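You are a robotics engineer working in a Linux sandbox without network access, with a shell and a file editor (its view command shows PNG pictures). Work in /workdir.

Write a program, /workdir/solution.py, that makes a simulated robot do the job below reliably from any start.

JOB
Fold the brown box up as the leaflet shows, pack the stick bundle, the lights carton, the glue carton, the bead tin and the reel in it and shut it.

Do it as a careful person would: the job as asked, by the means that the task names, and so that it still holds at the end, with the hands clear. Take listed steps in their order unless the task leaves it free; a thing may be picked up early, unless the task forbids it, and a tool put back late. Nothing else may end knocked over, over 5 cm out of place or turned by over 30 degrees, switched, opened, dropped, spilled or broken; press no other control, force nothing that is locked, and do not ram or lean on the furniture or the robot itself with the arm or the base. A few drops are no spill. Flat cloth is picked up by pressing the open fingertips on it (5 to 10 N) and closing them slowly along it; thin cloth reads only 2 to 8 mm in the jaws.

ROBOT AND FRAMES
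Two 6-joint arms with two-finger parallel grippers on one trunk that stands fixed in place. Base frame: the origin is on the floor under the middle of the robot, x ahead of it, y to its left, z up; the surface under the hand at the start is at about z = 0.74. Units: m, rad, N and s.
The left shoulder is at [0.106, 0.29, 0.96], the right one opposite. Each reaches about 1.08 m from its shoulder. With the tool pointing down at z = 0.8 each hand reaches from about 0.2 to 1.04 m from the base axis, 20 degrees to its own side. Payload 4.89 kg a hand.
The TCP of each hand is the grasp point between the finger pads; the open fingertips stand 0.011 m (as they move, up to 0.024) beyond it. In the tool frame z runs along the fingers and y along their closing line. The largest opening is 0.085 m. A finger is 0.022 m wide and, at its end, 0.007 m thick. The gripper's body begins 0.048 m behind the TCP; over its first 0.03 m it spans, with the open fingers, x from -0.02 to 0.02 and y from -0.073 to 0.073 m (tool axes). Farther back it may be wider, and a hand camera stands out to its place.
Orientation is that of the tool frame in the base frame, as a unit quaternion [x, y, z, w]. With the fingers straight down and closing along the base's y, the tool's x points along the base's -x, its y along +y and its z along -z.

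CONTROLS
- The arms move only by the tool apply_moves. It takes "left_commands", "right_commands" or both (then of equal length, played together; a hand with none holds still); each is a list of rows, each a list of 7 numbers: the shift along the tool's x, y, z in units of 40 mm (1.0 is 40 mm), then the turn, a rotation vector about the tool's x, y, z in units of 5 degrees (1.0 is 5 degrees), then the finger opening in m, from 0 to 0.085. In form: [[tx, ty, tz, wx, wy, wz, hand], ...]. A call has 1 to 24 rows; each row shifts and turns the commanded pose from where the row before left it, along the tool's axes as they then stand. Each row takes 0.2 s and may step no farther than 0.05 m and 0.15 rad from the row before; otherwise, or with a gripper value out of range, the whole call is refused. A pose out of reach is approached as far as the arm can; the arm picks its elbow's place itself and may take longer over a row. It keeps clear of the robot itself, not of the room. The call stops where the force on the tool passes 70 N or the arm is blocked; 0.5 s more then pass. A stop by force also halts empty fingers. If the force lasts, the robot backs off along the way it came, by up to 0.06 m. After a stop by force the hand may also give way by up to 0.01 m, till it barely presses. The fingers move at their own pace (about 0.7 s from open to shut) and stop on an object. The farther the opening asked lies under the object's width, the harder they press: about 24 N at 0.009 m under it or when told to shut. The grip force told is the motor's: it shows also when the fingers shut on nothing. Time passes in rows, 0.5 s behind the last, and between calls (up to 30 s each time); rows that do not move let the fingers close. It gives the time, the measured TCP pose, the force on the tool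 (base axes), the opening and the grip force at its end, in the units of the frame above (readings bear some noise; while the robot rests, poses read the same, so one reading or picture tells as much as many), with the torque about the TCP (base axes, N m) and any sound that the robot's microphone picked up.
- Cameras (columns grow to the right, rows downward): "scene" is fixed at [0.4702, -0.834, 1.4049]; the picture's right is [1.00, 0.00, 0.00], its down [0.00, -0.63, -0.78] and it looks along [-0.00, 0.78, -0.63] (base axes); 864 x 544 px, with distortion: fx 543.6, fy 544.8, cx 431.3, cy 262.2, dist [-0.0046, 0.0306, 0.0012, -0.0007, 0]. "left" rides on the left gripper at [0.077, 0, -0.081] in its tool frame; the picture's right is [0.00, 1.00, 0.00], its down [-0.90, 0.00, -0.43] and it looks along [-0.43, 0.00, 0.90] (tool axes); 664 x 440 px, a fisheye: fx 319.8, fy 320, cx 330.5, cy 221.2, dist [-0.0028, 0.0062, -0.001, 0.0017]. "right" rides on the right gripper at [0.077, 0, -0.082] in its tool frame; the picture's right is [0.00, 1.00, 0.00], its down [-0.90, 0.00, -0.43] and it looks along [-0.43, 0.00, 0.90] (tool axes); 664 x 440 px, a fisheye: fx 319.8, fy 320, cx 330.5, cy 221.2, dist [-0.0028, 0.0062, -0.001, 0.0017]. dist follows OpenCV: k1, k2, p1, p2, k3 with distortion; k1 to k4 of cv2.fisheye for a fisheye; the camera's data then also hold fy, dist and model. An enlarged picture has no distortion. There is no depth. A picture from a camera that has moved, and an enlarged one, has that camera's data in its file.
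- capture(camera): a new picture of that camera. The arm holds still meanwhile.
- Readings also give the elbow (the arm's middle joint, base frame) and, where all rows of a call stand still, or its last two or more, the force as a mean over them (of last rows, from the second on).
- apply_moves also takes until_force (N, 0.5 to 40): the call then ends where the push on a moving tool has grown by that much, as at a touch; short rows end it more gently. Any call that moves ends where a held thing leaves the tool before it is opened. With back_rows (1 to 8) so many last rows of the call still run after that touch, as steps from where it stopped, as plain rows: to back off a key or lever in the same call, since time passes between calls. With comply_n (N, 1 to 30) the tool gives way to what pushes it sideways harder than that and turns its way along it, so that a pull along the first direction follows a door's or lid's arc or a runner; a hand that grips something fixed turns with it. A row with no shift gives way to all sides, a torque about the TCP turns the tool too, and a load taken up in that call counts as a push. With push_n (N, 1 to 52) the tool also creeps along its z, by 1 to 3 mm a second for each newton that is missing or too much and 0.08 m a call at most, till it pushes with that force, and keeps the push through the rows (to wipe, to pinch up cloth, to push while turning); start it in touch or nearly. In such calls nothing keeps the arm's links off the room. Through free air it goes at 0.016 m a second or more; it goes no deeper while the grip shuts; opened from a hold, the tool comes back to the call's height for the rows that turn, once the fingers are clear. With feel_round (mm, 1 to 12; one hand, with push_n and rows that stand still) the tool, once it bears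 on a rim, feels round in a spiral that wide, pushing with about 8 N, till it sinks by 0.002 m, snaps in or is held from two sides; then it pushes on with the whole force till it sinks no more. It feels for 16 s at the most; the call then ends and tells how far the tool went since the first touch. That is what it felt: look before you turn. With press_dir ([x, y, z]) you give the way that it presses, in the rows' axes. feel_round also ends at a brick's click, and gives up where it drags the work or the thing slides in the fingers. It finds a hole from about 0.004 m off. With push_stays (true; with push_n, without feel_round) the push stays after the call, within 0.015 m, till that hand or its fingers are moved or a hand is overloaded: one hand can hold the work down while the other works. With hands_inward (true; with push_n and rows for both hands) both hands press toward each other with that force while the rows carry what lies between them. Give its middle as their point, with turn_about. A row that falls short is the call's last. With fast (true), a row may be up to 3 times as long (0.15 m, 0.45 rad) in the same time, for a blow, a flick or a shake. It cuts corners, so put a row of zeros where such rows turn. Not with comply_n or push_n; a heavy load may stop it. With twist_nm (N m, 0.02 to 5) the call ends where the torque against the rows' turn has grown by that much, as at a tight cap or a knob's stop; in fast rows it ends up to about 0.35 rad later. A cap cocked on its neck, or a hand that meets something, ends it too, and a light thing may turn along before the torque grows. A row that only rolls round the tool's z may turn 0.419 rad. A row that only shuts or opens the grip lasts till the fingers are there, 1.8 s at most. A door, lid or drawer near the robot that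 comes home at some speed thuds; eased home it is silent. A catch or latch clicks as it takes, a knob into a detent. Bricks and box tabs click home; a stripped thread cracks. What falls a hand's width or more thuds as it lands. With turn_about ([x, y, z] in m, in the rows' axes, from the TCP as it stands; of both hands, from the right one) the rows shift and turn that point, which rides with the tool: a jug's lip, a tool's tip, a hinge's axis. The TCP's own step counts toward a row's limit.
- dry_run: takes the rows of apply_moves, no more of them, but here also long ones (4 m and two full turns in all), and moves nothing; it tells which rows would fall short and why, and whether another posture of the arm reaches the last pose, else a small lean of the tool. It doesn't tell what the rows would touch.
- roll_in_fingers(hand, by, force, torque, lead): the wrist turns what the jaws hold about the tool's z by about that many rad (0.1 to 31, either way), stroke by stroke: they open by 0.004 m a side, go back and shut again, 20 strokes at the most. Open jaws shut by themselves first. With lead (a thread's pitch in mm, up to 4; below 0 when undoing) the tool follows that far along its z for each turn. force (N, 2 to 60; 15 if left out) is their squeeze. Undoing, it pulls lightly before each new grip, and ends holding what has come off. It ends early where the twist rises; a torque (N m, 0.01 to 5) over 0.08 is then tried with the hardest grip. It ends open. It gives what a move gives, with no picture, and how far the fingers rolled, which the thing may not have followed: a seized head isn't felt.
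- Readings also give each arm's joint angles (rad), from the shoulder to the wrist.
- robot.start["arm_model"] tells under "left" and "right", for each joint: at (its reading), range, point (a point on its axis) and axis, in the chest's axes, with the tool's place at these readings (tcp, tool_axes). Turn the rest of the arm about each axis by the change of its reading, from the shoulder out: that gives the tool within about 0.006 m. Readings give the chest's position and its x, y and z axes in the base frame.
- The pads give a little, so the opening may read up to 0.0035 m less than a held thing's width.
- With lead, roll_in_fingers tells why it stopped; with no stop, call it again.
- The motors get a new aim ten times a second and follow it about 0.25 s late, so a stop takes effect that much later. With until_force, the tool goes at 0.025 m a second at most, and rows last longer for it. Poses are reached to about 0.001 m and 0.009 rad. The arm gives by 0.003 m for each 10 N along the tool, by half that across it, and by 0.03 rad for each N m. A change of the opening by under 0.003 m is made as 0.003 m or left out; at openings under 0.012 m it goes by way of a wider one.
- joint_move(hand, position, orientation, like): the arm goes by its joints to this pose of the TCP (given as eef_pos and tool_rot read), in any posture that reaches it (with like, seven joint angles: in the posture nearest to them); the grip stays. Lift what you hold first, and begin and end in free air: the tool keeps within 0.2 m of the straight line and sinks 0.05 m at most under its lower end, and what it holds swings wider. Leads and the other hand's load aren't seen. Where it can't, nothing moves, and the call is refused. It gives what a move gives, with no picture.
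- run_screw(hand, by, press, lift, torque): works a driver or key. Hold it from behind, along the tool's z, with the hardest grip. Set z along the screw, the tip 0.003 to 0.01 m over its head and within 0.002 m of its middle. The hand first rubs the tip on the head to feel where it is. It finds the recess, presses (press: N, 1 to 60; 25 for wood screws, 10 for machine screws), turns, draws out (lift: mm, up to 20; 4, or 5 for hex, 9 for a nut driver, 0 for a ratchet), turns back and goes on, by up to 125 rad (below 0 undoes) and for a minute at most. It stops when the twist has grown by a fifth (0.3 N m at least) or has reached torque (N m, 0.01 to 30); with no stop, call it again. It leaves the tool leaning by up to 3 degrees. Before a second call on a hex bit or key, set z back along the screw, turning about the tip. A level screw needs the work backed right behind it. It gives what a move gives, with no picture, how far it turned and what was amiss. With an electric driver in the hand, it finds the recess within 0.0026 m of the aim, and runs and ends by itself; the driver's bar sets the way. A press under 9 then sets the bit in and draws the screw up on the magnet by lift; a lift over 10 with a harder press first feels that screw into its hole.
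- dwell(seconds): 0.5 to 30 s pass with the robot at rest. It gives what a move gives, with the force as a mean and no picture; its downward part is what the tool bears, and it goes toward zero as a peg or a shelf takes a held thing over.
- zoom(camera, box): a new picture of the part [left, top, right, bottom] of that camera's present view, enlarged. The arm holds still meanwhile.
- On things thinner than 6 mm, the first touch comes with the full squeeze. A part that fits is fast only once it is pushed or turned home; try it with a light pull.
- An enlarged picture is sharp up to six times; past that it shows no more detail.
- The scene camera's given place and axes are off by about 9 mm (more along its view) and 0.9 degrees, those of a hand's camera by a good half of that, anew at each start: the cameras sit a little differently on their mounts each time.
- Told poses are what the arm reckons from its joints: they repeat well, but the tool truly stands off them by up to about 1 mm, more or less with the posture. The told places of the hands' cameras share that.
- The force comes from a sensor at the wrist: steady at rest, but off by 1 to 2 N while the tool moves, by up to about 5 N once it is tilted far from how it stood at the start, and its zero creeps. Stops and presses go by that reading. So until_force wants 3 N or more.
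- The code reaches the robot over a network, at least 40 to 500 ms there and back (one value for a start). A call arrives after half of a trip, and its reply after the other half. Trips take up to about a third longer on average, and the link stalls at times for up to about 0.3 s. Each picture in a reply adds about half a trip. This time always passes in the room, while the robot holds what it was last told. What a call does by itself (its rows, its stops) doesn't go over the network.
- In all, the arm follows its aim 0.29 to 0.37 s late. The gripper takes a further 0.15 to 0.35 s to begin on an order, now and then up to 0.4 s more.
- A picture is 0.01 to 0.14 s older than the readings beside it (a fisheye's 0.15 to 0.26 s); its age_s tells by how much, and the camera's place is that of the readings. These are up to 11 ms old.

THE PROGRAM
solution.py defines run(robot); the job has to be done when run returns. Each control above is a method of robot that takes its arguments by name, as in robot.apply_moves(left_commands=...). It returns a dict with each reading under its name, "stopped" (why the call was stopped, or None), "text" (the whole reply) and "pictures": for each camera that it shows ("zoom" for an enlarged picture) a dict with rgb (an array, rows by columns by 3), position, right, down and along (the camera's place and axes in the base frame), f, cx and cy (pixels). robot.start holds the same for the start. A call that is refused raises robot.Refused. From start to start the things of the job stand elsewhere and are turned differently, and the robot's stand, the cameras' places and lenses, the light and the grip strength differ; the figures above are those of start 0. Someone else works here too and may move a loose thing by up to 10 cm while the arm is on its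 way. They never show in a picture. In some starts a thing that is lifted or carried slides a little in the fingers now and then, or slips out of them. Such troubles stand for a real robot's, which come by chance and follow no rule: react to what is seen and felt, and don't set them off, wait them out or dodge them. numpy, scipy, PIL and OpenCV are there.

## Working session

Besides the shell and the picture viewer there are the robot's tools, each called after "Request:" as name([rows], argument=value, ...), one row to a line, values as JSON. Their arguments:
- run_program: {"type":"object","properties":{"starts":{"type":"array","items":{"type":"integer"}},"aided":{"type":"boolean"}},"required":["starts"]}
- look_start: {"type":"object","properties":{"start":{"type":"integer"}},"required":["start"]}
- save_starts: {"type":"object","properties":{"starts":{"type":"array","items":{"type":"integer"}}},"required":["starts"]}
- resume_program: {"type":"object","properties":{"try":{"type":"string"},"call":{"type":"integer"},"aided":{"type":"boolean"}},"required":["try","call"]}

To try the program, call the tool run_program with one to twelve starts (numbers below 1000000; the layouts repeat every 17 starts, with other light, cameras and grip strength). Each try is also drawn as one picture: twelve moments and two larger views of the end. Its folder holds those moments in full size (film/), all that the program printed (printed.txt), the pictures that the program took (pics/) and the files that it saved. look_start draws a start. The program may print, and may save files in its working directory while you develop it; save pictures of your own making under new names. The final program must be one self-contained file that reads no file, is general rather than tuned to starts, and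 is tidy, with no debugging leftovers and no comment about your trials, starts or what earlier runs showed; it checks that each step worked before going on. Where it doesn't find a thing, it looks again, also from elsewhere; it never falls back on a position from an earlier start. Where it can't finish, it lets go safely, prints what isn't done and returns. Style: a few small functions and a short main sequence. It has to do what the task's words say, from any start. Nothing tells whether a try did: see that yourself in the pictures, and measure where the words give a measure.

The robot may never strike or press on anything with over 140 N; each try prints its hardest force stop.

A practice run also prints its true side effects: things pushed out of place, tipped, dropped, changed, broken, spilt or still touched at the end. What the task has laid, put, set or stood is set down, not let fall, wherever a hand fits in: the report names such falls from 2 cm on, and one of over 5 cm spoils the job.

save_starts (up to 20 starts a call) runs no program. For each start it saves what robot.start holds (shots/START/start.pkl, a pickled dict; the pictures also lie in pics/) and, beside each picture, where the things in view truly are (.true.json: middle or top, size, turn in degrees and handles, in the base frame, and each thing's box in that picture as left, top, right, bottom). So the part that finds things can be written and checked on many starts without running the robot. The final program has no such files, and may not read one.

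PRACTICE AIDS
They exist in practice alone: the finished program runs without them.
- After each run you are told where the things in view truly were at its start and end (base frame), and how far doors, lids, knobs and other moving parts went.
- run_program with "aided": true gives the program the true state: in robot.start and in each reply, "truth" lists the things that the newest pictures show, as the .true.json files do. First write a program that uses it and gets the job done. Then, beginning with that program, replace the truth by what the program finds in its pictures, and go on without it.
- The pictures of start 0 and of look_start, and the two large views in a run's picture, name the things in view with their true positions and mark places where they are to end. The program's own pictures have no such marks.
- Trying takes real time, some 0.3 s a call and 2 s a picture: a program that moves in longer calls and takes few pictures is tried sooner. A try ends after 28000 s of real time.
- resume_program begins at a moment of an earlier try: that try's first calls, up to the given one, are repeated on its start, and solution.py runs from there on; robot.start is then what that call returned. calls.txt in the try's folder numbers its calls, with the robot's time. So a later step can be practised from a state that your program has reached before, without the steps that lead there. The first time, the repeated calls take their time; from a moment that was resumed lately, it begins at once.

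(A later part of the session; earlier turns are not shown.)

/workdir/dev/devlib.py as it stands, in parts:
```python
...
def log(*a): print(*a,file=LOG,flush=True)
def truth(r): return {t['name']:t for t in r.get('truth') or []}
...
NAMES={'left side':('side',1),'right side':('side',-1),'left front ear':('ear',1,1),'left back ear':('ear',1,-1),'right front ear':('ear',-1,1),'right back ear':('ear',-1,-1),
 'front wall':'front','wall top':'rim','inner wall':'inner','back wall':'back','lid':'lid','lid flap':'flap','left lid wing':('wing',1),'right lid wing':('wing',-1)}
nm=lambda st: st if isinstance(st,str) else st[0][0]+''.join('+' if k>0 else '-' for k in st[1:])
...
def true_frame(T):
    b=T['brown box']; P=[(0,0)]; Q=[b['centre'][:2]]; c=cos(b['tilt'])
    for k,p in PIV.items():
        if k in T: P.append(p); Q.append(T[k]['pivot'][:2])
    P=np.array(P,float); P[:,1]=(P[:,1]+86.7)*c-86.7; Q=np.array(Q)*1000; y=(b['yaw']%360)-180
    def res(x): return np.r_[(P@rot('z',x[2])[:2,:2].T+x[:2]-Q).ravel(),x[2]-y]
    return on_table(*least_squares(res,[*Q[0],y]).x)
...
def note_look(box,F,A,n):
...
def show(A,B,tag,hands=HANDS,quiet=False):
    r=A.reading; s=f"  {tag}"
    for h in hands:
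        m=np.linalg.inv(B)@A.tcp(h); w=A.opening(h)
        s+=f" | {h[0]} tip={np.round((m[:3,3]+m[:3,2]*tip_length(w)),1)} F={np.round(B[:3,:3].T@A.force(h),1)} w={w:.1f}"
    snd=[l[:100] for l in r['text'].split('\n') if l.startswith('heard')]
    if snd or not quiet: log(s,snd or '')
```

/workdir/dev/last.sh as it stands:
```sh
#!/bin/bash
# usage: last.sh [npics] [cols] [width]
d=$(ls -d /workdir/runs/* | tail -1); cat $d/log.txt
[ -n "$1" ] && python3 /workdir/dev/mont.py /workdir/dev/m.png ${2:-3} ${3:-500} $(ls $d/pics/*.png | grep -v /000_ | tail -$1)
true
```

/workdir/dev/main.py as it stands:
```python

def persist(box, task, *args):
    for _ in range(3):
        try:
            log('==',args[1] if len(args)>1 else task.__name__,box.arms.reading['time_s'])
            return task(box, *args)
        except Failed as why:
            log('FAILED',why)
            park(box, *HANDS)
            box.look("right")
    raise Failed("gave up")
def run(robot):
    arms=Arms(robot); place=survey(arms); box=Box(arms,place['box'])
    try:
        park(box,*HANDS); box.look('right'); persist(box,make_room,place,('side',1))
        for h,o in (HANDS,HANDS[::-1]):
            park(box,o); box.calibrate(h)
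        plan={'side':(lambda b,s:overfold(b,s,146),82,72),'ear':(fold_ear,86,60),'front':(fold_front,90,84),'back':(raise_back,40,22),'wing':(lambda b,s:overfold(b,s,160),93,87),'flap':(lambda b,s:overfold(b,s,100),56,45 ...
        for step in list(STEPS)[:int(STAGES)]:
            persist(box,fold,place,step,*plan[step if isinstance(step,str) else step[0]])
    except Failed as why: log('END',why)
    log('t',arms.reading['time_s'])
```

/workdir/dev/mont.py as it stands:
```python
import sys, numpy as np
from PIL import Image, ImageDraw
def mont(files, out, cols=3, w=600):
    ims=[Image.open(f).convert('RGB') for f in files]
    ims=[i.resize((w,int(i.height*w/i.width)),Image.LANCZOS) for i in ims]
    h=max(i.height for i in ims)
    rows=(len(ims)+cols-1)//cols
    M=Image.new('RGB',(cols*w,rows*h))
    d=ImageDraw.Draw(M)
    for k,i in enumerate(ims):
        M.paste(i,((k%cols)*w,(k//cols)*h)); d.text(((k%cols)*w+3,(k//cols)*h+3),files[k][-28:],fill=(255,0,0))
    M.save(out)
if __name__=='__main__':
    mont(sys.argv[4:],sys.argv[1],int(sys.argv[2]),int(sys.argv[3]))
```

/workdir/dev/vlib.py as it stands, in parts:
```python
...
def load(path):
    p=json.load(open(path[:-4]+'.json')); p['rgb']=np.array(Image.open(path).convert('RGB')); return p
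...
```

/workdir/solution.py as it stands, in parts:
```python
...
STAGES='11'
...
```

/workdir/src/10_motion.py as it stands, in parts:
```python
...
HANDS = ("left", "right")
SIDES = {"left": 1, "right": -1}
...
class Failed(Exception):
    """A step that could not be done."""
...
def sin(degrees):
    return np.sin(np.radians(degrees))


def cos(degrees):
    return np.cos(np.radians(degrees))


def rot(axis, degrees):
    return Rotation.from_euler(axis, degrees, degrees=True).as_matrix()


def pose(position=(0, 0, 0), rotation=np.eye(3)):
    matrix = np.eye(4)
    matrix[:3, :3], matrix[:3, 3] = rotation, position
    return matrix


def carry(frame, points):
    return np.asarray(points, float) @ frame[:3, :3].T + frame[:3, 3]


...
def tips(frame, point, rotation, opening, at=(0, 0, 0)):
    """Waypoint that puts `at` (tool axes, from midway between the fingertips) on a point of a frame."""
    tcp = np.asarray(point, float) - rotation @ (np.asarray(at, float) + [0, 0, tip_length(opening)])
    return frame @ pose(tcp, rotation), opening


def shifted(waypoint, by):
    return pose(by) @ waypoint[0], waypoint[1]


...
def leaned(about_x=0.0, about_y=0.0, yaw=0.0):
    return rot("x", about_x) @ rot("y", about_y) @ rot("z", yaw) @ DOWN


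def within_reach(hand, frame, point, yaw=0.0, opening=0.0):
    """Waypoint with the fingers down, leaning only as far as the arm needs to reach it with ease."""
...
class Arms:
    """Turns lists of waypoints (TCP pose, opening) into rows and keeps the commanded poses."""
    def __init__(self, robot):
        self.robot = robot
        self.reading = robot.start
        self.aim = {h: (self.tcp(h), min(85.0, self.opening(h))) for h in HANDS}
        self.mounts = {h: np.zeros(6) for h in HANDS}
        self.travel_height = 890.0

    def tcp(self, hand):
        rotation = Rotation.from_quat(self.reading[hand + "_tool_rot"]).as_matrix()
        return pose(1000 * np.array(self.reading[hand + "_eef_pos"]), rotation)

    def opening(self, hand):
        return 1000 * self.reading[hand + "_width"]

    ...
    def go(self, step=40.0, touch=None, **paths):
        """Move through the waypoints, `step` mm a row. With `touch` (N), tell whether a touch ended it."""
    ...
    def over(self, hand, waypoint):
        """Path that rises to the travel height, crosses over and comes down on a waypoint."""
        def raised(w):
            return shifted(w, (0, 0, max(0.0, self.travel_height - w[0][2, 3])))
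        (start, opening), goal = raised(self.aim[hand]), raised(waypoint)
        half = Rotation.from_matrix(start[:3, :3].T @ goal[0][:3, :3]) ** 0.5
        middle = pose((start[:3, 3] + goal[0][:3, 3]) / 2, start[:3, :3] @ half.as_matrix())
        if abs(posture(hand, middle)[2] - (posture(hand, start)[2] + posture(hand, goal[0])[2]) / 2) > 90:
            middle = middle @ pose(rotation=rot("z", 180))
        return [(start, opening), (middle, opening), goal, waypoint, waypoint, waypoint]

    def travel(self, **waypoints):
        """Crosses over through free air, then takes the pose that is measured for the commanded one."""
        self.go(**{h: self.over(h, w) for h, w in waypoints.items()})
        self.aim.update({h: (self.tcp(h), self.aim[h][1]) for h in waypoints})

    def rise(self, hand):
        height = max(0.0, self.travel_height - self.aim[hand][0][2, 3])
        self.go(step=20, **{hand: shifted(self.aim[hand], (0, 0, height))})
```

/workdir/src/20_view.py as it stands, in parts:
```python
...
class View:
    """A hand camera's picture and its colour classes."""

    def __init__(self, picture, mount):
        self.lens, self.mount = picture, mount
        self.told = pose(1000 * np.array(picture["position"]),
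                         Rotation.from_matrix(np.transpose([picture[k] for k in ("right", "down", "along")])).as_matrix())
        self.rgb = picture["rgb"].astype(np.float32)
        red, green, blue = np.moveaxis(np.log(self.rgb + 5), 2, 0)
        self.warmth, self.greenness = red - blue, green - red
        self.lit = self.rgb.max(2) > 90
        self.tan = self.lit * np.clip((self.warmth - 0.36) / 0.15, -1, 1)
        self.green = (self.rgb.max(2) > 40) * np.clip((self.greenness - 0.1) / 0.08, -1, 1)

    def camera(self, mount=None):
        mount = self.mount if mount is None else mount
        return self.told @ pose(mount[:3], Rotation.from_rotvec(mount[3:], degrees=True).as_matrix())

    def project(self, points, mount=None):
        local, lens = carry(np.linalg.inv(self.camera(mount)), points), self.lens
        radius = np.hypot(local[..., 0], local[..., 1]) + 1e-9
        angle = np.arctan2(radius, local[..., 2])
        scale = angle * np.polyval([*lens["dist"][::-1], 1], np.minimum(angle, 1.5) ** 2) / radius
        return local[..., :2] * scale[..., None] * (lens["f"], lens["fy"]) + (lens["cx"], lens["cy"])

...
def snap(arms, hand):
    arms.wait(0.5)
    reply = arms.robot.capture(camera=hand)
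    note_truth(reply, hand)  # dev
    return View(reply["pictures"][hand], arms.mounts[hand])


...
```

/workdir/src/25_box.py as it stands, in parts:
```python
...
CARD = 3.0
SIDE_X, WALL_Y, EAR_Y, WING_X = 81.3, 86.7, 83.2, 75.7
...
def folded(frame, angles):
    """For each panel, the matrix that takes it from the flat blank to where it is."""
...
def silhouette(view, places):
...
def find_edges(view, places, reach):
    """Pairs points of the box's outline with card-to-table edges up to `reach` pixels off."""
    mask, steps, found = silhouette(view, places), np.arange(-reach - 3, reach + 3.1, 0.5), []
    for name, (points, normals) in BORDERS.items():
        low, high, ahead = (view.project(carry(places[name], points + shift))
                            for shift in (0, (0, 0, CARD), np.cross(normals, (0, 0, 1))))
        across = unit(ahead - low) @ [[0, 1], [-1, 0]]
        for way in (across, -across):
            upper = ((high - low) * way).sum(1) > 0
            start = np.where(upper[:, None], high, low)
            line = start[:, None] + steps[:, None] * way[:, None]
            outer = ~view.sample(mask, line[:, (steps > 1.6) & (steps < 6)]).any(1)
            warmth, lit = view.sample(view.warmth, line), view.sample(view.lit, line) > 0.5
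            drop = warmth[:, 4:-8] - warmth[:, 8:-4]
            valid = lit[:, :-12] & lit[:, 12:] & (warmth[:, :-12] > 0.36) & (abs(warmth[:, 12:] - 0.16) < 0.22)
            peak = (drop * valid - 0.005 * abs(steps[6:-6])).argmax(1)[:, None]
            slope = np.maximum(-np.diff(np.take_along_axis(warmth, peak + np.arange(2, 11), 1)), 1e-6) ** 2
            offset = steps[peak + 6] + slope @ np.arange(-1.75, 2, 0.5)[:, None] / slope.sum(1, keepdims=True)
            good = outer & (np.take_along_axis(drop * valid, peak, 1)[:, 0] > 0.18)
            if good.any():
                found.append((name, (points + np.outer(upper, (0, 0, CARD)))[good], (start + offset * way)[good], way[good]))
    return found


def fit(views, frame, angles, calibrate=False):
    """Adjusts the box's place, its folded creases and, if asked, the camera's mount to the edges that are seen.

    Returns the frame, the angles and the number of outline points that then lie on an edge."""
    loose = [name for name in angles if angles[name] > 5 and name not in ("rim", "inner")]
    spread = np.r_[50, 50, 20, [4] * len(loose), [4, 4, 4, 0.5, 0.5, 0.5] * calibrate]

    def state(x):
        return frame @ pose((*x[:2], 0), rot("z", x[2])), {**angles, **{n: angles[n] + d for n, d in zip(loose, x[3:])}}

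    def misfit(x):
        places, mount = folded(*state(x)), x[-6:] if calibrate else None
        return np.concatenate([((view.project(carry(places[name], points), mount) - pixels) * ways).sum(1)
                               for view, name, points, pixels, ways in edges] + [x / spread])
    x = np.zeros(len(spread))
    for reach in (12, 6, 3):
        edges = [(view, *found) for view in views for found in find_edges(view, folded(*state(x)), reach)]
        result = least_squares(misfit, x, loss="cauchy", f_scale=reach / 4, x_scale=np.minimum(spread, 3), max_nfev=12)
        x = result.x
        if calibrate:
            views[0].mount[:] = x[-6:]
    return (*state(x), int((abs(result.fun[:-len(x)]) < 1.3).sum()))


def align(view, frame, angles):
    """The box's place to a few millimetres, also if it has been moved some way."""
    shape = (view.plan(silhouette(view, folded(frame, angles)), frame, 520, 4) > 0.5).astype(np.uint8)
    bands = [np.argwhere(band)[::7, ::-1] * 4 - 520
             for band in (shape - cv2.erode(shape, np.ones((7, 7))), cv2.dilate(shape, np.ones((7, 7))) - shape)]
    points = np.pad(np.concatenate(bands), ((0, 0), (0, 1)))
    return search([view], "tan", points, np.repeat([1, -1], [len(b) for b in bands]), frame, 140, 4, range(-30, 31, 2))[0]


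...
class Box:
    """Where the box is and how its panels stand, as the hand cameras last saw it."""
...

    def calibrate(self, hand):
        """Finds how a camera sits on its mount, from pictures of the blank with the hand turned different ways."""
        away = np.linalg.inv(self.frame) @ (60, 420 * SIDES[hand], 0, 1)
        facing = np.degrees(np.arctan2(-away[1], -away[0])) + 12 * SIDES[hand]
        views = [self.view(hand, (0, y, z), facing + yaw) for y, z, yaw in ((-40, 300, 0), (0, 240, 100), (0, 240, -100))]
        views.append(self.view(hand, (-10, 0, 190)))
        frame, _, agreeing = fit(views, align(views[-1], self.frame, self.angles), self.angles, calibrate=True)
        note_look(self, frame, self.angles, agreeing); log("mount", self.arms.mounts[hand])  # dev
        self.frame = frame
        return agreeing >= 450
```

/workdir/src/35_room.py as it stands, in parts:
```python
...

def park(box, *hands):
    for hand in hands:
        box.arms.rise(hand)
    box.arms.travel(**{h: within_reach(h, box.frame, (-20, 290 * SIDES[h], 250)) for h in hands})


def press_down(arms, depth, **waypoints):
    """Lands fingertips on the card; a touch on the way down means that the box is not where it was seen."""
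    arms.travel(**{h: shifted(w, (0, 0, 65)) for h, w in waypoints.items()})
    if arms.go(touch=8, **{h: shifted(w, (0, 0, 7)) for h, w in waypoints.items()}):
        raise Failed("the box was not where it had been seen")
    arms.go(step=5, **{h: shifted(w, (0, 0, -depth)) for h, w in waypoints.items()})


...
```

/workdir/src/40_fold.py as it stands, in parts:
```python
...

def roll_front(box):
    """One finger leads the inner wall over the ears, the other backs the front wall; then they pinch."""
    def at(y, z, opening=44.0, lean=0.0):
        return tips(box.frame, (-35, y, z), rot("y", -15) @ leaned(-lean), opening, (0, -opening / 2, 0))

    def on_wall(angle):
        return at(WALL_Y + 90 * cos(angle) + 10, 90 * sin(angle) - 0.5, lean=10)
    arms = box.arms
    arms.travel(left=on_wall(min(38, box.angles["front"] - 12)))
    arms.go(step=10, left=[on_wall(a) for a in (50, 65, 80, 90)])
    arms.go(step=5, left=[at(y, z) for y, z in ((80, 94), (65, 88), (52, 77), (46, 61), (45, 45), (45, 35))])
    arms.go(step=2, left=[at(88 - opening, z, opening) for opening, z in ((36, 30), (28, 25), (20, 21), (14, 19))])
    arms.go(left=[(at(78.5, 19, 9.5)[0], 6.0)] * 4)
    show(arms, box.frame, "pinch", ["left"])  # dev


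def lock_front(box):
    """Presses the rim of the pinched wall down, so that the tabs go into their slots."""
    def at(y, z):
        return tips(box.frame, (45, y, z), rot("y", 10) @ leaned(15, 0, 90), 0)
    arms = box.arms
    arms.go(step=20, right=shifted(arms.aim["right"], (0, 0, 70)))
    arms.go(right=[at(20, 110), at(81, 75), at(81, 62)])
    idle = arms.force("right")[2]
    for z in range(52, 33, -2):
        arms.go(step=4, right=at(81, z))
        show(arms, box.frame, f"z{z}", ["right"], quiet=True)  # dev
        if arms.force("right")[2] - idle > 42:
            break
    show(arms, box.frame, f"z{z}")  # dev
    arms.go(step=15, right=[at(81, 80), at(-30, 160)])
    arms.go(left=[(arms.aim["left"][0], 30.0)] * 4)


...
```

```bash
cd /workdir && cat runs/034_start10/log.txt | cut -c1-220
```

```text
{'table': (array([ 693., -116.]), np.float64(0.0), 0.8), 'leaflet': (array([ 682., -163.]), np.float64(-14.5), 0.75), 'tray': (array([502., 286.]), np.float64(-45.0), 0.61), 'box': (array([ 461., -133.]), np.float64(-0.0
  look#5r n=266 465,-125,-0.8 err 1.8,4.7,-0.2 
== ('side', 1) 20.6
  look#9l n=882 464,-131,-1.2 err 0.0,-1.0,-0.7 
mount [ 6.8  7.3  5.  -0.  -0.2  1. ]
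  look#13r n=898 464,-130,-0.7 err 0.1,-0.2,-0.1 
mount [-7.7 -3.9 -1.9 -0.4  0.4  0. ]
== ('side', 1) 78.2
  held | l tip=[-45.   35.1   8.5] F=[-6.4  2.9 34.4] w=0.0 
  look#14r n=238 464,-131,-0.7 err -0.0,-0.3,-0.0 
  down | r tip=[-70.5   0.6   0.1] F=[-0.7 -0.3  1.1] w=29.9 
  edge | r tip=[-63.6   0.4   0.1] F=[-7.1  0.1  0.9] w=29.9 
  edge | r tip=[-63.3   0.7   0.4] F=[-12.8  -1.3   0. ] w=29.5 
  lifted | r tip=[-61.   -2.1  16.3] F=[-7.4 -0.2 -1.8] w=29.5 
  top | r tip=[18.  -0.1 29.2] F=[-7.   0.8  6.6] w=29.9 
  look#15r n=232 464,-131,-0.8 err -0.0,-0.4,-0.2 s+:84/83
== ('side', -1) 140.9
  held | l tip=[45.2 35.   8.5] F=[-8.1  3.  31.8] w=0.0 
  look#16r n=232 464,-130,-0.8 err -0.4,-0.3,-0.1 
  down | r tip=[-69.1   0.8  -0.1] F=[-1.   0.6  2.5] w=29.9 
  edge | r tip=[-63.    0.6   0.1] F=[-9.   0.3  4.3] w=29.9 
  edge | r tip=[-62.6   0.6   0.1] F=[-12.2   0.6   4.8] w=29.9 
  lifted | r tip=[-60.4  -3.2  14.3] F=[-6.5 -0.6 -3.1] w=29.5 
  top | r tip=[20.1 -0.2 27.4] F=[-7.7 -0.3  7.6] w=29.9 
  look#17r n=206 466,-131,-0.6 err -0.0,-0.4,-0.1 s-:84/84
== ('ear', -1, 1) 200.9
  held | r tip=[  0.2 -25.2   6.1] F=[-6.2  1.  30.9] w=0.0 
  look#18l n=181 465,-132,-1.1 err -0.8,-1.5,-0.8 
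  ear | l tip=[-46.3  52.7   8.5] F=[ 0.4  1.1 -1.2] w=0.0 
  look#19l n=197 465,-132,-1.0 err -1.2,-1.8,-0.7 e-+:85/87
== ('ear', -1, -1) 258.3
  held | l tip=[ 0.1 24.9  6.1] F=[-6.2  3.3 24.7] w=0.0 
  look#20r n=201 467,-132,-0.4 err 0.3,-1.0,-0.1 
  ear | r tip=[-46.9 -52.1   9.7] F=[ 0.5 -0.3 -0.1] w=0.0 
  look#21r n=207 467,-132,-0.4 err -0.2,-0.5,-0.1 e--:84/87
== ('ear', 1, -1) 315.7
  held | l tip=[ 1.2 25.1  6.4] F=[-4.8  3.5 24.9] w=0.0 
  look#22r n=205 467,-131,-0.4 err -0.3,-0.9,-0.1 e--:84/87
  ear | r tip=[ 47.2 -53.1  10.4] F=[-0.1 -0.1  0.2] w=0.0 
  look#23r n=217 468,-132,-0.4 err 0.2,-0.5,-0.2 e+-:85/86 e--:84/87
== ('ear', 1, 1) 373.1
  held | r tip=[  0.1 -24.8   6.1] F=[-6.9  1.  34.4] w=0.0 
  look#24l n=186 467,-133,-1.1 err -0.9,-2.0,-0.9 
  ear | l tip=[48.  52.9  9.4] F=[-0.6  0.1 -1.3] w=0.0 
  look#25l n=187 467,-133,-0.9 err -1.2,-1.8,-0.8 e++:88/87
== front 430.6
  held | r tip=[  0.6 -19.9   7.6] F=[-7.8  1.9 38.5] w=0.0 
  look#26l n=192 468,-133,-0.9 err -1.0,-1.4,-0.9 
  down | l tip=[-125.1    1.1    0. ] F=[0.3 1.4 4.2] w=29.5 
  edge | l tip=[-120.2    1.6    0.2] F=[-13.6   0.9   5.1] w=29.9 
  lifted | l tip=[-112.6   -0.9   11.6] F=[-1.4 -0.5 -1.8] w=29.5 
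  look#27l n=188 468,-134,-0.9 err -1.3,-2.4,-0.7 front:53/52
  pinch | l tip=[-34.2  81.6  25.1] F=[-1.4 -1.5 12.4] w=17.6 
  z36 | l tip=[-33.6  82.2  24.9] F=[ 0.9  1.4 12.4] w=16.6 | r tip=[45.5 81.7 53.1] F=[-9.8 -4.1 42.9] w=0.0 
  look#28l n=233 478,-143,-3.9 err -1.2,-1.6,-0.7 inner:90/55 rim:90/45
FAILED front stands at only 53 degrees
  look#29r n=213 479,-142,-3.2 err 0.1,-0.2,-0.1 inner:90/55 rim:90/45 front:48/53
== front 537.3
  held | r tip=[ -0.1 -20.3   7.6] F=[-6.4  1.  38.7] w=0.0 
  look#30l n=183 478,-144,-3.9 err -0.9,-2.2,-0.7 inner:90/55
  pinch | l tip=[-33.7  77.9  26.9] F=[  3.2 -13.6  12.6] w=41.0 
  z38 | l tip=[-33.9  81.5  23.1] F=[ 4.5 -5.5  3.8] w=42.1 | r tip=[44.3 80.5 55.7] F=[-8.4 -3.6 45.2] w=0.0 
STOP stopped in row 3 (left hand): the held thing left the tool; the commanded pose is now the measured one
  look#31l n=240 478,-139,-4.1 err -0.5,-2.2,-0.7 inner:90/55 rim:90/46
FAILED front stands at only 51 degrees
  look#32r n=211 479,-137,-3.5 err -0.3,-0.0,-0.1 inner:90/55 rim:90/46 front:47/52
== front 618.0
  held | r tip=[ -0.2 -19.7   7.4] F=[-6.3  1.3 36.1] w=0.0 
  look#33l n=182 478,-139,-4.2 err -0.9,-2.3,-0.8 inner:90/55
  pinch | l tip=[-33.3  77.4  27.6] F=[  3.6 -11.1  12. ] w=39.2 
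  z38 | l tip=[-33.4  80.6  24. ] F=[ 4.9 -3.7  6.3] w=39.6 | r tip=[45.3 81.  56.7] F=[-8.3 -3.3 44.5] w=0.0 
STOP stopped in row 4 (left hand): the held thing left the tool; the commanded pose is now the measured one
  look#34l n=243 477,-137,-4.1 err -0.9,-1.7,-0.8 inner:90/55 rim:90/46
FAILED front stands at only 50 degrees
  look#35r n=208 478,-135,-3.4 err -0.1,-0.1,-0.2 inner:90/55 rim:90/46 front:45/51
END gave up
t 698.3
```

```bash
cd /workdir && grep -A1 -E "^(rolled|closed|pinch|z[0-9]+) " runs/019_start10/log.txt | cut -c1-330 | head -40; grep -n "" runs/034_start10/calls.txt | sed -n '205,250p' | cut -c1-110
```

```text
rolled t=304.1 | l tip=[-34.8  65.4  37. ] err=[ 0.2 -1.5  1.6] F=[ 1.5 -0.3  3.2] w=46.8 | r tip=[  1.7 -22.6   7.2] err=[ 1.7 -2.4 10.8] F=[-2.4 -4.5 33.5] w=43.6 
LOOK rolled ([0.468, -0.134, 0.741], -179.0, 0) {'right front ear': 92.4, 'wall top': 59.9, 'inner wall': 65.8, 'front wall': 89.3, 'right back ear': 87.3, 'left back ear': 86.9, 'right side': 85.8, 'left side': 85.8}
--
closed t=309.5 | l tip=[-34.8  81.4  19.2] err=[0.1 0.4 0.2] F=[ 2.5 -3.7  0.1] w=15.5 | r tip=[  1.7 -22.3   7.5] err=[ 1.6 -2.1 11. ] F=[-3.1 -5.6 38.4] w=43.9 
LOOK closed ([0.468, -0.133, 0.741], -179.0, 0) {'right front ear': 89.6, 'wall top': 60.5, 'inner wall': 113.7, 'front wall': 89.9, 'right back ear': 87.3, 'left back ear': 86.9, 'right side': 88.0, 'left side': 88.0}
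pinch t=311.1 | l tip=[-35.2  81.8  19. ] err=[-0.2 -1.3 -0.1] F=[ 2.1 -6.3 -1.2] w=9.4 | r tip=[  1.7 -21.7   7.5] err=[ 1.6 -1.6 11. ] F=[-3.  -3.8 38.4] w=43.9 
LOOK pinch ([0.468, -0.133, 0.741], -180.0, 0) {'right front ear': 90.0, 'wall top': 60.8, 'inner wall': 118.7, 'front wall': 90.5, 'right back ear': 87.3, 'left back ear': 86.9, 'right side': 88.0, 'left side': 88.0}
--
z54 t=316.7 | l tip=[-35.3  83.6  19. ] err=[-0.3  0.4  0. ] F=[ 1.  -0.7 -1.4] w=9.4 | r tip=[44.6 81.5 56.4] err=[-0.4  0.5  2.4] F=[-1.5  0.8  7.7] w=0.0 
LOOK  ([0.468, -0.131, 0.741], -180.0, 0) {'right front ear': 90.0, 'wall top': 60.9, 'inner wall': 118.6, 'front wall': 90.5, 'left front ear': 90.0, 'right side': 88.0, 'left side': 88.0, 'left back ear': 86.9, 'right back ear': 87.3}
z52 t=317.7 | l tip=[-35.3  83.6  19. ] err=[-0.3  0.4  0. ] F=[ 1.4 -0.5 -1.2] w=9.4 | r tip=[44.6 81.6 56.3] err=[-0.4  0.5  4.3] F=[-2.2  0.1 11. ] w=0.0 
LOOK  ([0.468, -0.131, 0.741], -180.0, 0) {'right front ear': 90.0, 'wall top': 60.9, 'inner wall': 118.6, 'front wall': 90.5, 'left front ear': 90.0, 'right side': 88.0, 'left side': 88.0, 'left back ear': 86.9, 'right back ear': 87.3}
z50 t=318.8 | l tip=[-35.3  83.6  19. ] err=[-0.3  0.4  0. ] F=[ 1.7 -0.4 -1.6] w=9.4 | r tip=[44.7 81.7 56.1] err=[-0.3  0.6  6.1] F=[-3.6 -0.2 16.1] w=0.0 
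LOOK  ([0.468, -0.131, 0.742], -180.0, 0) {'right front ear': 90.0, 'wall top': 61.1, 'inner wall': 118.4, 'front wall': 90.5, 'left front ear': 90.0, 'right side': 88.0, 'left side': 88.0, 'left back ear': 86.9, 'right back ear': 87.3}
z48 t=319.8 | l tip=[-35.2  83.7  19. ] err=[-0.2  0.5  0. ] F=[ 2.3  0.2 -1.1] w=9.4 | r tip=[44.8 81.8 56. ] err=[-0.2  0.7  8. ] F=[-4.8 -0.5 21. ] w=0.0 
LOOK  ([0.468, -0.131, 0.742], -180.0, 0) {'right front ear': 89.9, 'wall top': 62.0, 'inner wall': 117.6, 'front wall': 90.4, 'left front ear': 89.9, 'right side': 88.0, 'left side': 88.0, 'left back ear': 86.9, 'right back ear': 87.3}
z46 t=320.8 | l tip=[-35.1  83.6  19.1] err=[-0.2  0.4  0. ] F=[ 2.4 -0.4 -1.3] w=9.4 | r tip=[45.  81.5 55.3] err=[0.  0.3 9.3] F=[-4.1 -0.1 24.5] w=0.0 
LOOK  ([0.468, -0.131, 0.742], -180.0, 0) {'right front ear': 89.8, 'wall top': 68.4, 'inner wall': 111.5, 'front wall': 90.3, 'left front ear': 89.8, 'right side': 88.3, 'left side': 88.3, 'left back ear': 86.9, 'right back ear': 87.3}
z44 t=321.9 | l tip=[-35.1  83.7  19. ] err=[-0.2  0.5 -0.1] F=[ 2.9  0.6 -1.5] w=9.7 | r tip=[45.  81.3 54.4] err=[ 0.1  0.1 10.4] F=[-6.1 -1.7 26.5] w=0.0 ['heard: click, click']
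LOOK  ([0.468, -0.131, 0.742], -180.0, 0) {'right front ear': 89.6, 'wall top': 79.9, 'inner wall': 100.5, 'front wall': 90.0, 'left front ear': 89.6, 'right side': 88.8, 'left side': 88.8, 'left back ear': 86.9, 'right back ear': 87.3}
z42 t=322.9 | l tip=[-35.   83.7  19. ] err=[-0.1  0.5 -0.1] F=[ 3.5  0.2 -1.5] w=9.7 | r tip=[45.1 81.3 54.3] err=[ 0.2  0.1 12.3] F=[-7.4 -2.1 31.4] w=0.0 
LOOK  ([0.468, -0.131, 0.742], -180.0, 0) {'right front ear': 89.6, 'wall top': 80.1, 'inner wall': 100.3, 'front wall': 90.0, 'left front ear': 89.6, 'right side': 88.8, 'left side': 88.8, 'left back ear': 86.9, 'right back ear': 87.3}
z40 t=323.9 | l tip=[-35.   83.8  19. ] err=[-0.1  0.6 -0.1] F=[ 3.9  0.4 -1.4] w=9.7 | r tip=[45.2 81.3 54.1] err=[ 0.3  0.1 14.1] F=[-8.5 -2.6 35.9] w=0.0 
LOOK  ([0.468, -0.131, 0.742], -180.0, 0) {'right front ear': 89.6, 'wall top': 81.6, 'inner wall': 98.8, 'front wall': 90.0, 'left front ear': 89.6, 'right side': 88.9, 'left side': 88.9, 'left back ear': 86.9, 'right back ear': 87.3}
z38 t=324.9 | l tip=[-34.9  83.7  19. ] err=[-0.   0.5 -0.1] F=[ 4.1  0.8 -1.3] w=9.7 | r tip=[45.1 81.2 53.3] err=[ 0.1 -0.1 15.3] F=[-7.4 -3.3 37.8] w=0.0 
LOOK  ([0.468, -0.131, 0.742], -180.0, 1) {'right front ear': 89.8, 'wall top': 89.2, 'inner wall': 91.4, 'front wall': 90.2, 'left front ear': 89.8, 'right side': 89.2, 'left side': 89.2, 'left back ear': 86.9, 'right back ear': 87.3}
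z36 t=326.0 | l tip=[-34.9  83.8  19. ] err=[-0.   0.6 -0.1] F=[ 3.9  0.1 -1.4] w=9.7 | r tip=[45.1 81.3 53. ] err=[ 0.1  0.  17. ] F=[-6.8 -2.9 42.7] w=0.0 
LOOK  ([0.468, -0.131, 0.742], -180.0, 1) {'right front ear': 89.8, 'wall top': 91.2, 'front wall': 90.2, 'inner wall': 89.4, 'left front ear': 89.8, 'right side': 89.3, 'left side': 89.3, 'left back ear': 86.9, 'right back ear': 87.3}
205:205 503.1 s apply_moves
206:206 504.1 s apply_moves
207:207 505.0 s apply_moves
208:208 505.9 s apply_moves
209:209 506.8 s apply_moves
210:210 510.1 s apply_moves
211:211 513.1 s apply_moves
212:212 514.0 s apply_moves
213:213 517.9 s apply_moves
214:214 520.2 s apply_moves
215:215 521.3 s dwell
216:216 521.4 s capture
217:217 523.8 s apply_moves
218:218 526.5 s apply_moves
219:219 527.4 s apply_moves
220:220 529.4 s apply_moves
221:221 530.3 s apply_moves
222:222 531.2 s apply_moves
223:223 533.1 s apply_moves
224:224 536.2 s apply_moves
225:225 537.3 s dwell
226:226 537.4 s capture
227:227 538.9 s apply_moves
228:228 540.8 s apply_moves
229:229 544.9 s apply_moves
230:230 548.0 s apply_moves
231:231 549.5 s apply_moves
232:232 553.1 s apply_moves
233:233 554.2 s dwell
234:234 554.3 s capture
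235:235 557.3 s apply_moves
236:236 560.0 s apply_moves
237:237 566.3 s apply_moves
238:238 569.2 s apply_moves
239:239 570.7 s apply_moves
240:240 572.2 s apply_moves
241:241 574.1 s apply_moves
242:242 575.5 s apply_moves
243:243 576.4 s apply_moves
244:244 577.3 s apply_moves
245:245 578.2 s apply_moves
246:246 579.1 s apply_moves
247:247 580.1 s apply_moves
248:248 581.0 s apply_moves
249:249 581.9 s apply_moves
250:250 585.2 s apply_moves
```

```bash
cd /workdir
python3 - <<'E'
s=open('src/10_motion.py').read()
s=s.replace("self.mounts = {h: np.zeros(6) for h in HANDS}","self.mounts = np.zeros((2, 6))")
open('src/10_motion.py','w').write(s)
s=open('src/20_view.py').read()
s=s.replace('''    def __init__(self, picture, mount):
        self.lens, self.mount = picture, mount
''','''    def __init__(self, picture, hand, mounts):
        self.lens, self.row, self.mounts = picture, HANDS.index(hand), mounts
''')
s=s.replace('''    def camera(self, mount=None):
        mount = self.mount if mount is None else mount
''','''    def camera(self):
        mount = self.mounts[self.row]
''')
s=s.replace('def project(self, points, mount=None):','def project(self, points):').replace('self.camera(mount)','self.camera()')
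s=s.replace('View(reply["pictures"][hand], arms.mounts[hand])','View(reply["pictures"][hand], hand, arms.mounts)')
open('src/20_view.py','w').write(s)
s=open('src/25_box.py').read()
i=s.index('def fit('); j=s.index('def align(')
s=s[:i]+'''def fit(views, frame, angles, calibrate=False):
    """Adjusts the box's place, its folded creases and, if asked, the cameras' mounts to the edges that are seen.

    Returns the frame, the angles and the fewest outline points that lie on an edge in any of the views."""
    loose = [name for name in angles if angles[name] > 5 and name not in ("rim", "inner")]
    spread = np.r_[50, 50, 20, [4] * len(loose), [4, 4, 4, 0.4, 0.4, 0.4] * 2 * calibrate]

    def state(x):
        if calibrate:
            views[0].mounts[:] = x[-12:].reshape(2, 6)
        return frame @ pose((*x[:2], 0), rot("z", x[2])), {**angles, **{n: angles[n] + d for n, d in zip(loose, x[3:])}}

    def misses(x):
        places = folded(*state(x))
        return [((view.project(np.concatenate([carry(places[name], points) for name, points in parts])) - pixels) * ways).sum(1)
                for view, (parts, pixels, ways) in zip(views, edges)]
    x = np.zeros(len(spread))
    for reach in (14, 6, 3):
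        edges = [find_edges(view, folded(*state(x)), reach) for view in views]
        x = least_squares(lambda x: np.concatenate(misses(x) + [x / spread]), x, loss="cauchy", f_scale=reach / 4,
                          x_scale=np.minimum(spread, 3), max_nfev=12).x
    return (*state(x), min(int((abs(miss) < 1.3).sum()) for miss in misses(x)))


'''+s[j:]
s=s.replace('''            if good.any():
                found.append((name, (points + np.outer(upper, (0, 0, CARD)))[good], (start + offset * way)[good], way[good]))
    return found
''','''            parts.append((name, (points + np.outer(upper, (0, 0, CARD)))[good]))
            pixels.append((start + offset * way)[good])
            ways.append(way[good])
    return parts, np.concatenate(pixels), np.concatenate(ways)
''')
s=s.replace('''    mask, steps, found = silhouette(view, places), np.arange(-reach - 3, reach + 3.1, 0.5), []
''','''    mask, steps = silhouette(view, places), np.arange(-reach - 3, reach + 3.1, 0.5)
    parts, pixels, ways = [], [], []
''')
i=s.index('    def calibrate(')
s=s[:i]+'''    def park(self, *hands):
        for hand in hands:
            self.arms.rise(hand)
        self.arms.travel(**{h: within_reach(h, self.frame, (-20, 300 * SIDES[h], 250)) for h in hands})

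    def calibrate(self):
        """Finds how the cameras sit on their mounts, from pictures of the blank from far apart and turned about."""
        views = []
        for hand, side in SIDES.items():
            away = np.linalg.inv(self.frame) @ (60, 420 * side, 0, 1)
            facing = np.degrees(np.arctan2(-away[1], -away[0])) + 12 * side
            views += [self.view(hand, (0, y * side - 40, z), yaw)
                      for y, z, yaw in ((210, 230, 0), (60, 260, facing + 100), (60, 260, facing - 100), (-40, 180, 0))]
            self.park(hand)
        self.arms.mounts[:] = 0
        self.frame, _, agreeing = fit(views, align(views[-1], self.frame, self.angles), self.angles, calibrate=True)
        note_look(self, self.frame, self.angles, agreeing); log("mount", self.arms.mounts.ravel())  # dev
        if agreeing < 60:
            raise Failed("the pictures of the blank do not agree")
'''
open('src/25_box.py','w').write(s)
import re
s=open('src/35_room.py').read()
i=s.index('def park('); j=s.index('def press_down(')
s=s[:i]+s[j:]
s=re.sub(r'park\(box, ','box.park(',s)
open('src/35_room.py','w').write(s)
s=open('src/40_fold.py').read()
s=re.sub(r'park\(box, ','box.park(',s)
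i=s.index('def roll_front('); j=s.index('def lock_front(')
s=s[:i]+'''def roll_front(box):
    """One finger leads the inner wall over the ears, the other backs the front wall; then they pinch."""
    def at(y, z, opening, lean=0.0):
        return tips(box.frame, (-35, y, z), rot("y", -15) @ leaned(-lean), opening, (0, -opening / 2, 0))
    arms = box.arms
    if box.angles["inner"] < 20:
        path = [at(WALL_Y + 90 * cos(a) + 10, 90 * sin(a), 50, 10) for a in (box.angles["front"] - 15, 65, 80, 90)]
        path += [at(y, z, 50) for y, z in ((80, 94), (65, 88), (52, 77), (46, 61), (45, 45))]
    else:
        path = [at(y, 77, 60, 40) for y in (100, 72, 54, 44)] + [at(42, 62, 54, 25), at(44, 45, 48, 5)]
    arms.travel(left=path[0])
    box.angles.update(rim=45, inner=55)
    for k, w in enumerate(path[1:]): arms.go(step=6, left=w); trace(arms, box.frame, f"p{k}")  # dev
    arms.go(step=6, left=path[1:])  # final
    for o, z in ((43, 35), (36, 28), (28, 22), (20, 19), (14, 19)): arms.go(step=2.5, left=at(88.5 - o, z, o)); trace(arms, box.frame, f"o{o}")  # dev
    arms.go(step=2.5, left=[at(88.5 - opening, z, opening) for opening, z in ((43, 35), (36, 28), (28, 22), (20, 19), (14, 19))])  # final
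    arms.go(left=[(at(79, 20, 9.5)[0], 5.0)] * 4)
    trace(arms, box.frame, "pinch")  # dev
    if arms.opening("left") > 11.5:
        raise Failed("the inner wall did not close on the ears")


'''+s[j:]
open('src/40_fold.py','w').write(s)
s=open('dev/devlib.py').read()
s+='''
TRACE=[False]
def trace(A,B,tag,hands=('left',),cam='left'):
    if not TRACE[0]: return
    show(A,B,tag,hands); T=truth(A.robot.capture(camera=cam))
    log('       ',' '.join(f"{nm(NAMES[k[10:]])}:{v['now']:.0f}" for k,v in T.items() if 'now' in v and k[10:] in NAMES and abs(v['now'])>1 and (TRACE[0] is True or NAMES[k[10:]] in TRACE[0])))
def restore(robot,state):
    arms=Arms(robot); F,A,M,place=state; box=Box(arms,np.array(F)); box.angles=A; arms.mounts[:]=M
    if A['back']>10: arms.travel_height=970
    for h in HANDS:
        if arms.opening(h)<2: arms.aim[h]=(arms.aim[h][0],0.0)
    return arms,box,{k:np.array(v) for k,v in place.items()}
'''
open('dev/devlib.py','w').write(s)
s=open('dev/main.py').read()
s=re.sub(r'park\(box, ?','box.park(',s)
s=s.replace('''        for h,o in (HANDS,HANDS[::-1]):
            box.park(o); box.calibrate(h)
''','''        box.park('right'); persist(box,Box.calibrate)
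''').replace("box=Box(arms,place['box'])","box=Box(arms,place['box']); pickle.dump(place,open('place.pkl','wb'))")
open('dev/main.py','w').write(s)
E
cat > dev/build.sh <<'E'
#!/bin/bash
# usage: build.sh "stages" [main] [run look#]   (dev build: drops '# final' lines)
cd /workdir; (cat src/[0-8]*.py | grep -v '# final$'; cat dev/devlib.py; echo "STAGES='$1'"
[ -n "$3" ] && python3 dev/state.py $3 $4
cat ${2:-dev/main.py}) > solution.py; python3 -m py_compile solution.py
E
cat > dev/state.py <<'E'
import sys,pickle,glob,os,numpy as np
d=glob.glob(f'/workdir/runs/{sys.argv[1]}*')[0]
_,_,F,A,M=pickle.load(open(f'{d}/look{sys.argv[2]}.pkl','rb'))
if isinstance(M,dict): M=np.array([M['left'],M['right']])
P=pickle.load(open(d+'/place.pkl','rb')) if os.path.exists(d+'/place.pkl') else {}
print('STATE=',(F.tolist(),{k:float(v) for k,v in A.items()},M.tolist(),{k:v.tolist() for k,v in P.items()}))
E
cat > dev/x4.py <<'E'
def run(robot):
    arms,box,place=restore(robot,STATE); TRACE[0]=('front','rim','inner',('ear',-1,1),('side',-1),('side',1))
    T=truth(robot.capture(camera='left')); box.frame=true_frame(T)@pose((0,float(STAGES),0))
    arms.aim['right']=shifted(arms.aim['right'],(0,0,0))
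    try: roll_front(box); lock_front(box)
    except Failed as why: log(why)
    arms.go(left=[(arms.aim["left"][0], 30.0)] * 4); arms.rise('left'); trace(arms,box.frame,'end')
E
dev/build.sh -2.5 dev/x4.py 034 27; grep -n capture runs/034_start10/calls.txt | sed -n '26,31p'
```

```text
182:182 447.0 s capture
193:193 478.2 s capture
216:216 521.4 s capture
226:226 537.4 s capture
234:234 554.3 s capture
257:257 602.8 s capture
```

```bash
cd /workdir && python3 - <<'E'
s=open('src/10_motion.py').read()
s=s.replace('''goal, waypoint, waypoint, waypoint]

    def travel(self, **waypoints):
        """Crosses over through free air, then takes the pose that is measured for the commanded one."""
        self.go(**{h: self.over(h, w) for h, w in waypoints.items()})
        self.aim.update({h: (self.tcp(h), self.aim[h][1]) for h in waypoints})
''','''goal, waypoint]

    def glide(self, **paths):
        """Moves through free air and comes to rest; the pose then measured counts as the commanded one."""
        self.go(**{h: path + path[-1:] * 2 for h, path in paths.items()})
        self.aim.update({h: (self.tcp(h), self.aim[h][1]) for h in paths})

    def travel(self, **waypoints):
        self.glide(**{h: self.over(h, w) for h, w in waypoints.items()})
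''')
open('src/10_motion.py','w').write(s)
s=open('src/40_fold.py').read()
s=s.replace("arms.go(right=[at(20, 110), at(81, 75), at(81, 62)])","arms.glide(right=[at(20, 110), at(81, 80)])")
open('src/40_fold.py','w').write(s)
E
dev/build.sh -2.5 dev/x4.py 034 27
```

```text
(no output)
```

Request:
resume_program(try="034_start10", call=192, aided=true)

```text
start 10: the program ran to its end; ended at 510 s after 33 calls; force stops 0; side effects: kit box is still touched; picture: runs/035_start10/film.png
truly, at the start (base frame, m): brown box middle [0.464, -0.13, 0.741], turned 179.0 degrees; stick bundle middle [0.568, 0.344, 0.754], turned -45.0 degrees; brown box inside top [0.464, -0.132, 0.743], turned 179.0 degrees; lights carton middle [0.517, 0.293, 0.754], turned -45.0 degrees; glue carton middle [0.471, 0.246, 0.753], turned -45.0 degrees; bead tin middle [0.394, 0.228, 0.753], turned -45.0 degrees; reel middle [0.454, 0.169, 0.754], turned -45.0 degrees; brown box left side middle [0.571, -0.131, 0.741], turned to -0.0 degrees (shut 90.0, open 0.0); brown box left back ear middle [0.57, -0.243, 0.741], turned to 0.0 degrees (shut 90.0, open 0.0); brown box left front ear middle [0.572, -0.019, 0.741], turned to -0.0 degrees (shut 90.0, open 0.0); brown box back wall middle [0.463, -0.242, 0.741], turned to -0.0 degrees (shut 90.0, open 0.0); brown box leaflet middle [0.779, -0.181, 0.873], turned -104.0 degrees; brown box front wall middle [0.465, -0.018, 0.741], turned to -0.0 degrees (shut 90.0, open 0.0); brown box wall top middle [0.465, 0.011, 0.741], turned to -0.0 degrees (shut 90.0, open 0.0); brown box right side middle [0.356, -0.129, 0.741], turned to -0.0 degrees (shut 90.0, open 0.0); brown box inner wall middle [0.465, 0.04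, 0.741], turned to -0.0 degrees (shut 90.0, open 0.0)
truly, at the end (base frame, m): brown box middle [0.47, -0.132, 0.741], turned 180.0 degrees; stick bundle middle [0.568, 0.344, 0.754], turned -45.0 degrees; brown box inside top [0.47, -0.133, 0.743], turned 180.0 degrees; lights carton middle [0.517, 0.293, 0.754], turned -45.0 degrees; glue carton middle [0.471, 0.246, 0.753], turned -45.0 degrees; bead tin middle [0.394, 0.228, 0.753], turned -45.0 degrees; reel middle [0.454, 0.169, 0.754], turned -45.0 degrees; brown box right back ear middle [0.415, -0.216, 0.769], turned to 87.0 degrees (shut 90.0, open 0.0); brown box left back ear middle [0.526, -0.217, 0.77], turned to 85.5 degrees (shut 90.0, open 0.0); brown box back wall middle [0.47, -0.244, 0.742], turned to 0.3 degrees (shut 90.0, open 0.0); brown box right side middle [0.386, -0.132, 0.767], turned to 84.6 degrees (shut 90.0, open 0.0); brown box left side middle [0.554, -0.132, 0.767], turned to 83.9 degrees (shut 90.0, open 0.0); brown box inner wall middle [0.47, -0.038, 0.802], turned to 38.7 degrees (shut 90.0, open 0.0); brown box wall top middle [0.47, -0.016, 0.786], turned to 55.5 degrees (shut 90.0, open 0.0); brown box right front ear middle [0.416, -0.047, 0.77], turned to 87.2 degrees (shut 90.0, open 0.0); brown box left front ear middle [0.525, -0.047, 0.77], turned to 87.4 degrees (shut 90.0, open 0.0)
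truly, parts that move: brown box left side turns from 90 (shut) to 0 (open) degrees: -0 at the start, -0 to 140.3 on the way, 83.9 at the end; brown box left back ear turns from 90 (shut) to 0 (open) degrees: 0 at the start, -11.8 to 143.9 on the way, 85.5 at the end; brown box left front ear turns from 90 (shut) to 0 (open) degrees: -0 at the start, -11.9 to 147.2 on the way, 87.4 at the end; brown box back wall turns from 90 (shut) to 0 (open) degrees: -0 at the start, -0 to 0.3 on the way, 0.3 at the end; brown box front wall turns from 90 (shut) to 0 (open) degrees: -0 at the start, -0 to 93.4 on the way, 88.2 at the end; brown box wall top turns from 90 (shut) to 0 (open) degrees: -0 at the start, -0 to 98.2 on the way, 55.5 at the end; brown box right side turns from 90 (shut) to 0 (open) degrees: -0 at the start, -0 to 141.4 on the way, 84.6 at the end; brown box inner wall turns from 90 (shut) to 0 (open) degrees: -0 at the start, -0 to 71.6 on the way, 38.7 at the end
```

```bash
cd /workdir && dev/last.sh | cut -c1-170
```

```text
  p0 | l tip=[-33.4 159.5  76.8] F=[ 1.   0.9 -1.9] w=49.7 
        inner:2 rim:2 s-:81 s+:79 e-+:87 front:70
  p1 | l tip=[-32.7 137.2  84.2] F=[ 0.5  1.1 -1.7] w=49.7 
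        inner:2 rim:3 s-:81 e-+:88 s+:79 front:82
  p2 | l tip=[-32.8 121.3  85.3] F=[ 1.1  1.4 -0.1] w=49.7 
        inner:3 rim:4 e-+:90 s-:81 front:90 s+:79
  p3 | l tip=[-34.7 105.8  93.3] F=[ 0.7  2.5 -1.6] w=49.7 
        inner:9 rim:11 e-+:106 s-:80 s+:79 front:93
  p4 | l tip=[-34.2  90.4  87.9] F=[1.  2.5 0.4] w=50.4 
        inner:13 rim:20 e-+:111 front:93 s-:80 s+:79
  p5 | l tip=[-34.2  77.2  77.5] F=[2.4 2.5 1.9] w=51.1 
        inner:13 rim:38 e-+:111 front:93 s-:80 s+:79
  p6 | l tip=[-33.9  70.   64.2] F=[ 2.2 -1.3  5. ] w=52.6 
        inner:14 rim:57 e-+:108 front:93 s-:81 s+:80
  p7 | l tip=[-33.9  68.8  48. ] F=[ 2.6 -2.5  5.9] w=52.9 
        e-+:107 rim:82 inner:16 front:91 s-:90 s+:90
  o43 | l tip=[-33.6  67.3  41.9] F=[ 0.3  3.  14.2] w=49.3 
        e-+:103 inner:22 rim:85 front:91 s-:92 s+:92
  o36 | l tip=[-34.4  72.2  29.5] F=[0.1 5.4 6.3] w=37.1 
        e-+:93 rim:96 inner:38 front:91 s-:91 s+:91
  o28 | l tip=[-33.8  75.3  24.1] F=[0.6 4.1 6.5] w=29.5 
        e-+:92 rim:98 inner:47 front:91 s-:91 s+:91
  o20 | l tip=[-33.8  78.5  21.7] F=[-0.   3.2  9.4] w=23.0 
        e-+:92 rim:98 inner:59 front:90 s-:91 s+:91
  o14 | l tip=[-33.8  80.2  21.6] F=[ 0.4 -4.4  5.8] w=21.2 
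        e-+:90 rim:96 inner:64 front:89 s-:91 s+:91
  pinch | l tip=[-33.8  80.7  21.6] F=[ 1.2 -8.   3.3] w=20.2 
        e-+:90 rim:90 inner:72 front:89 s-:90 s+:90
the inner wall did not close on the ears
  end | l tip=[-34.   83.6 126.4] F=[ 0.6 -0.4 -1.5] w=29.9 
        s-:85 s+:84 inner:39 rim:56 e-+:87
```

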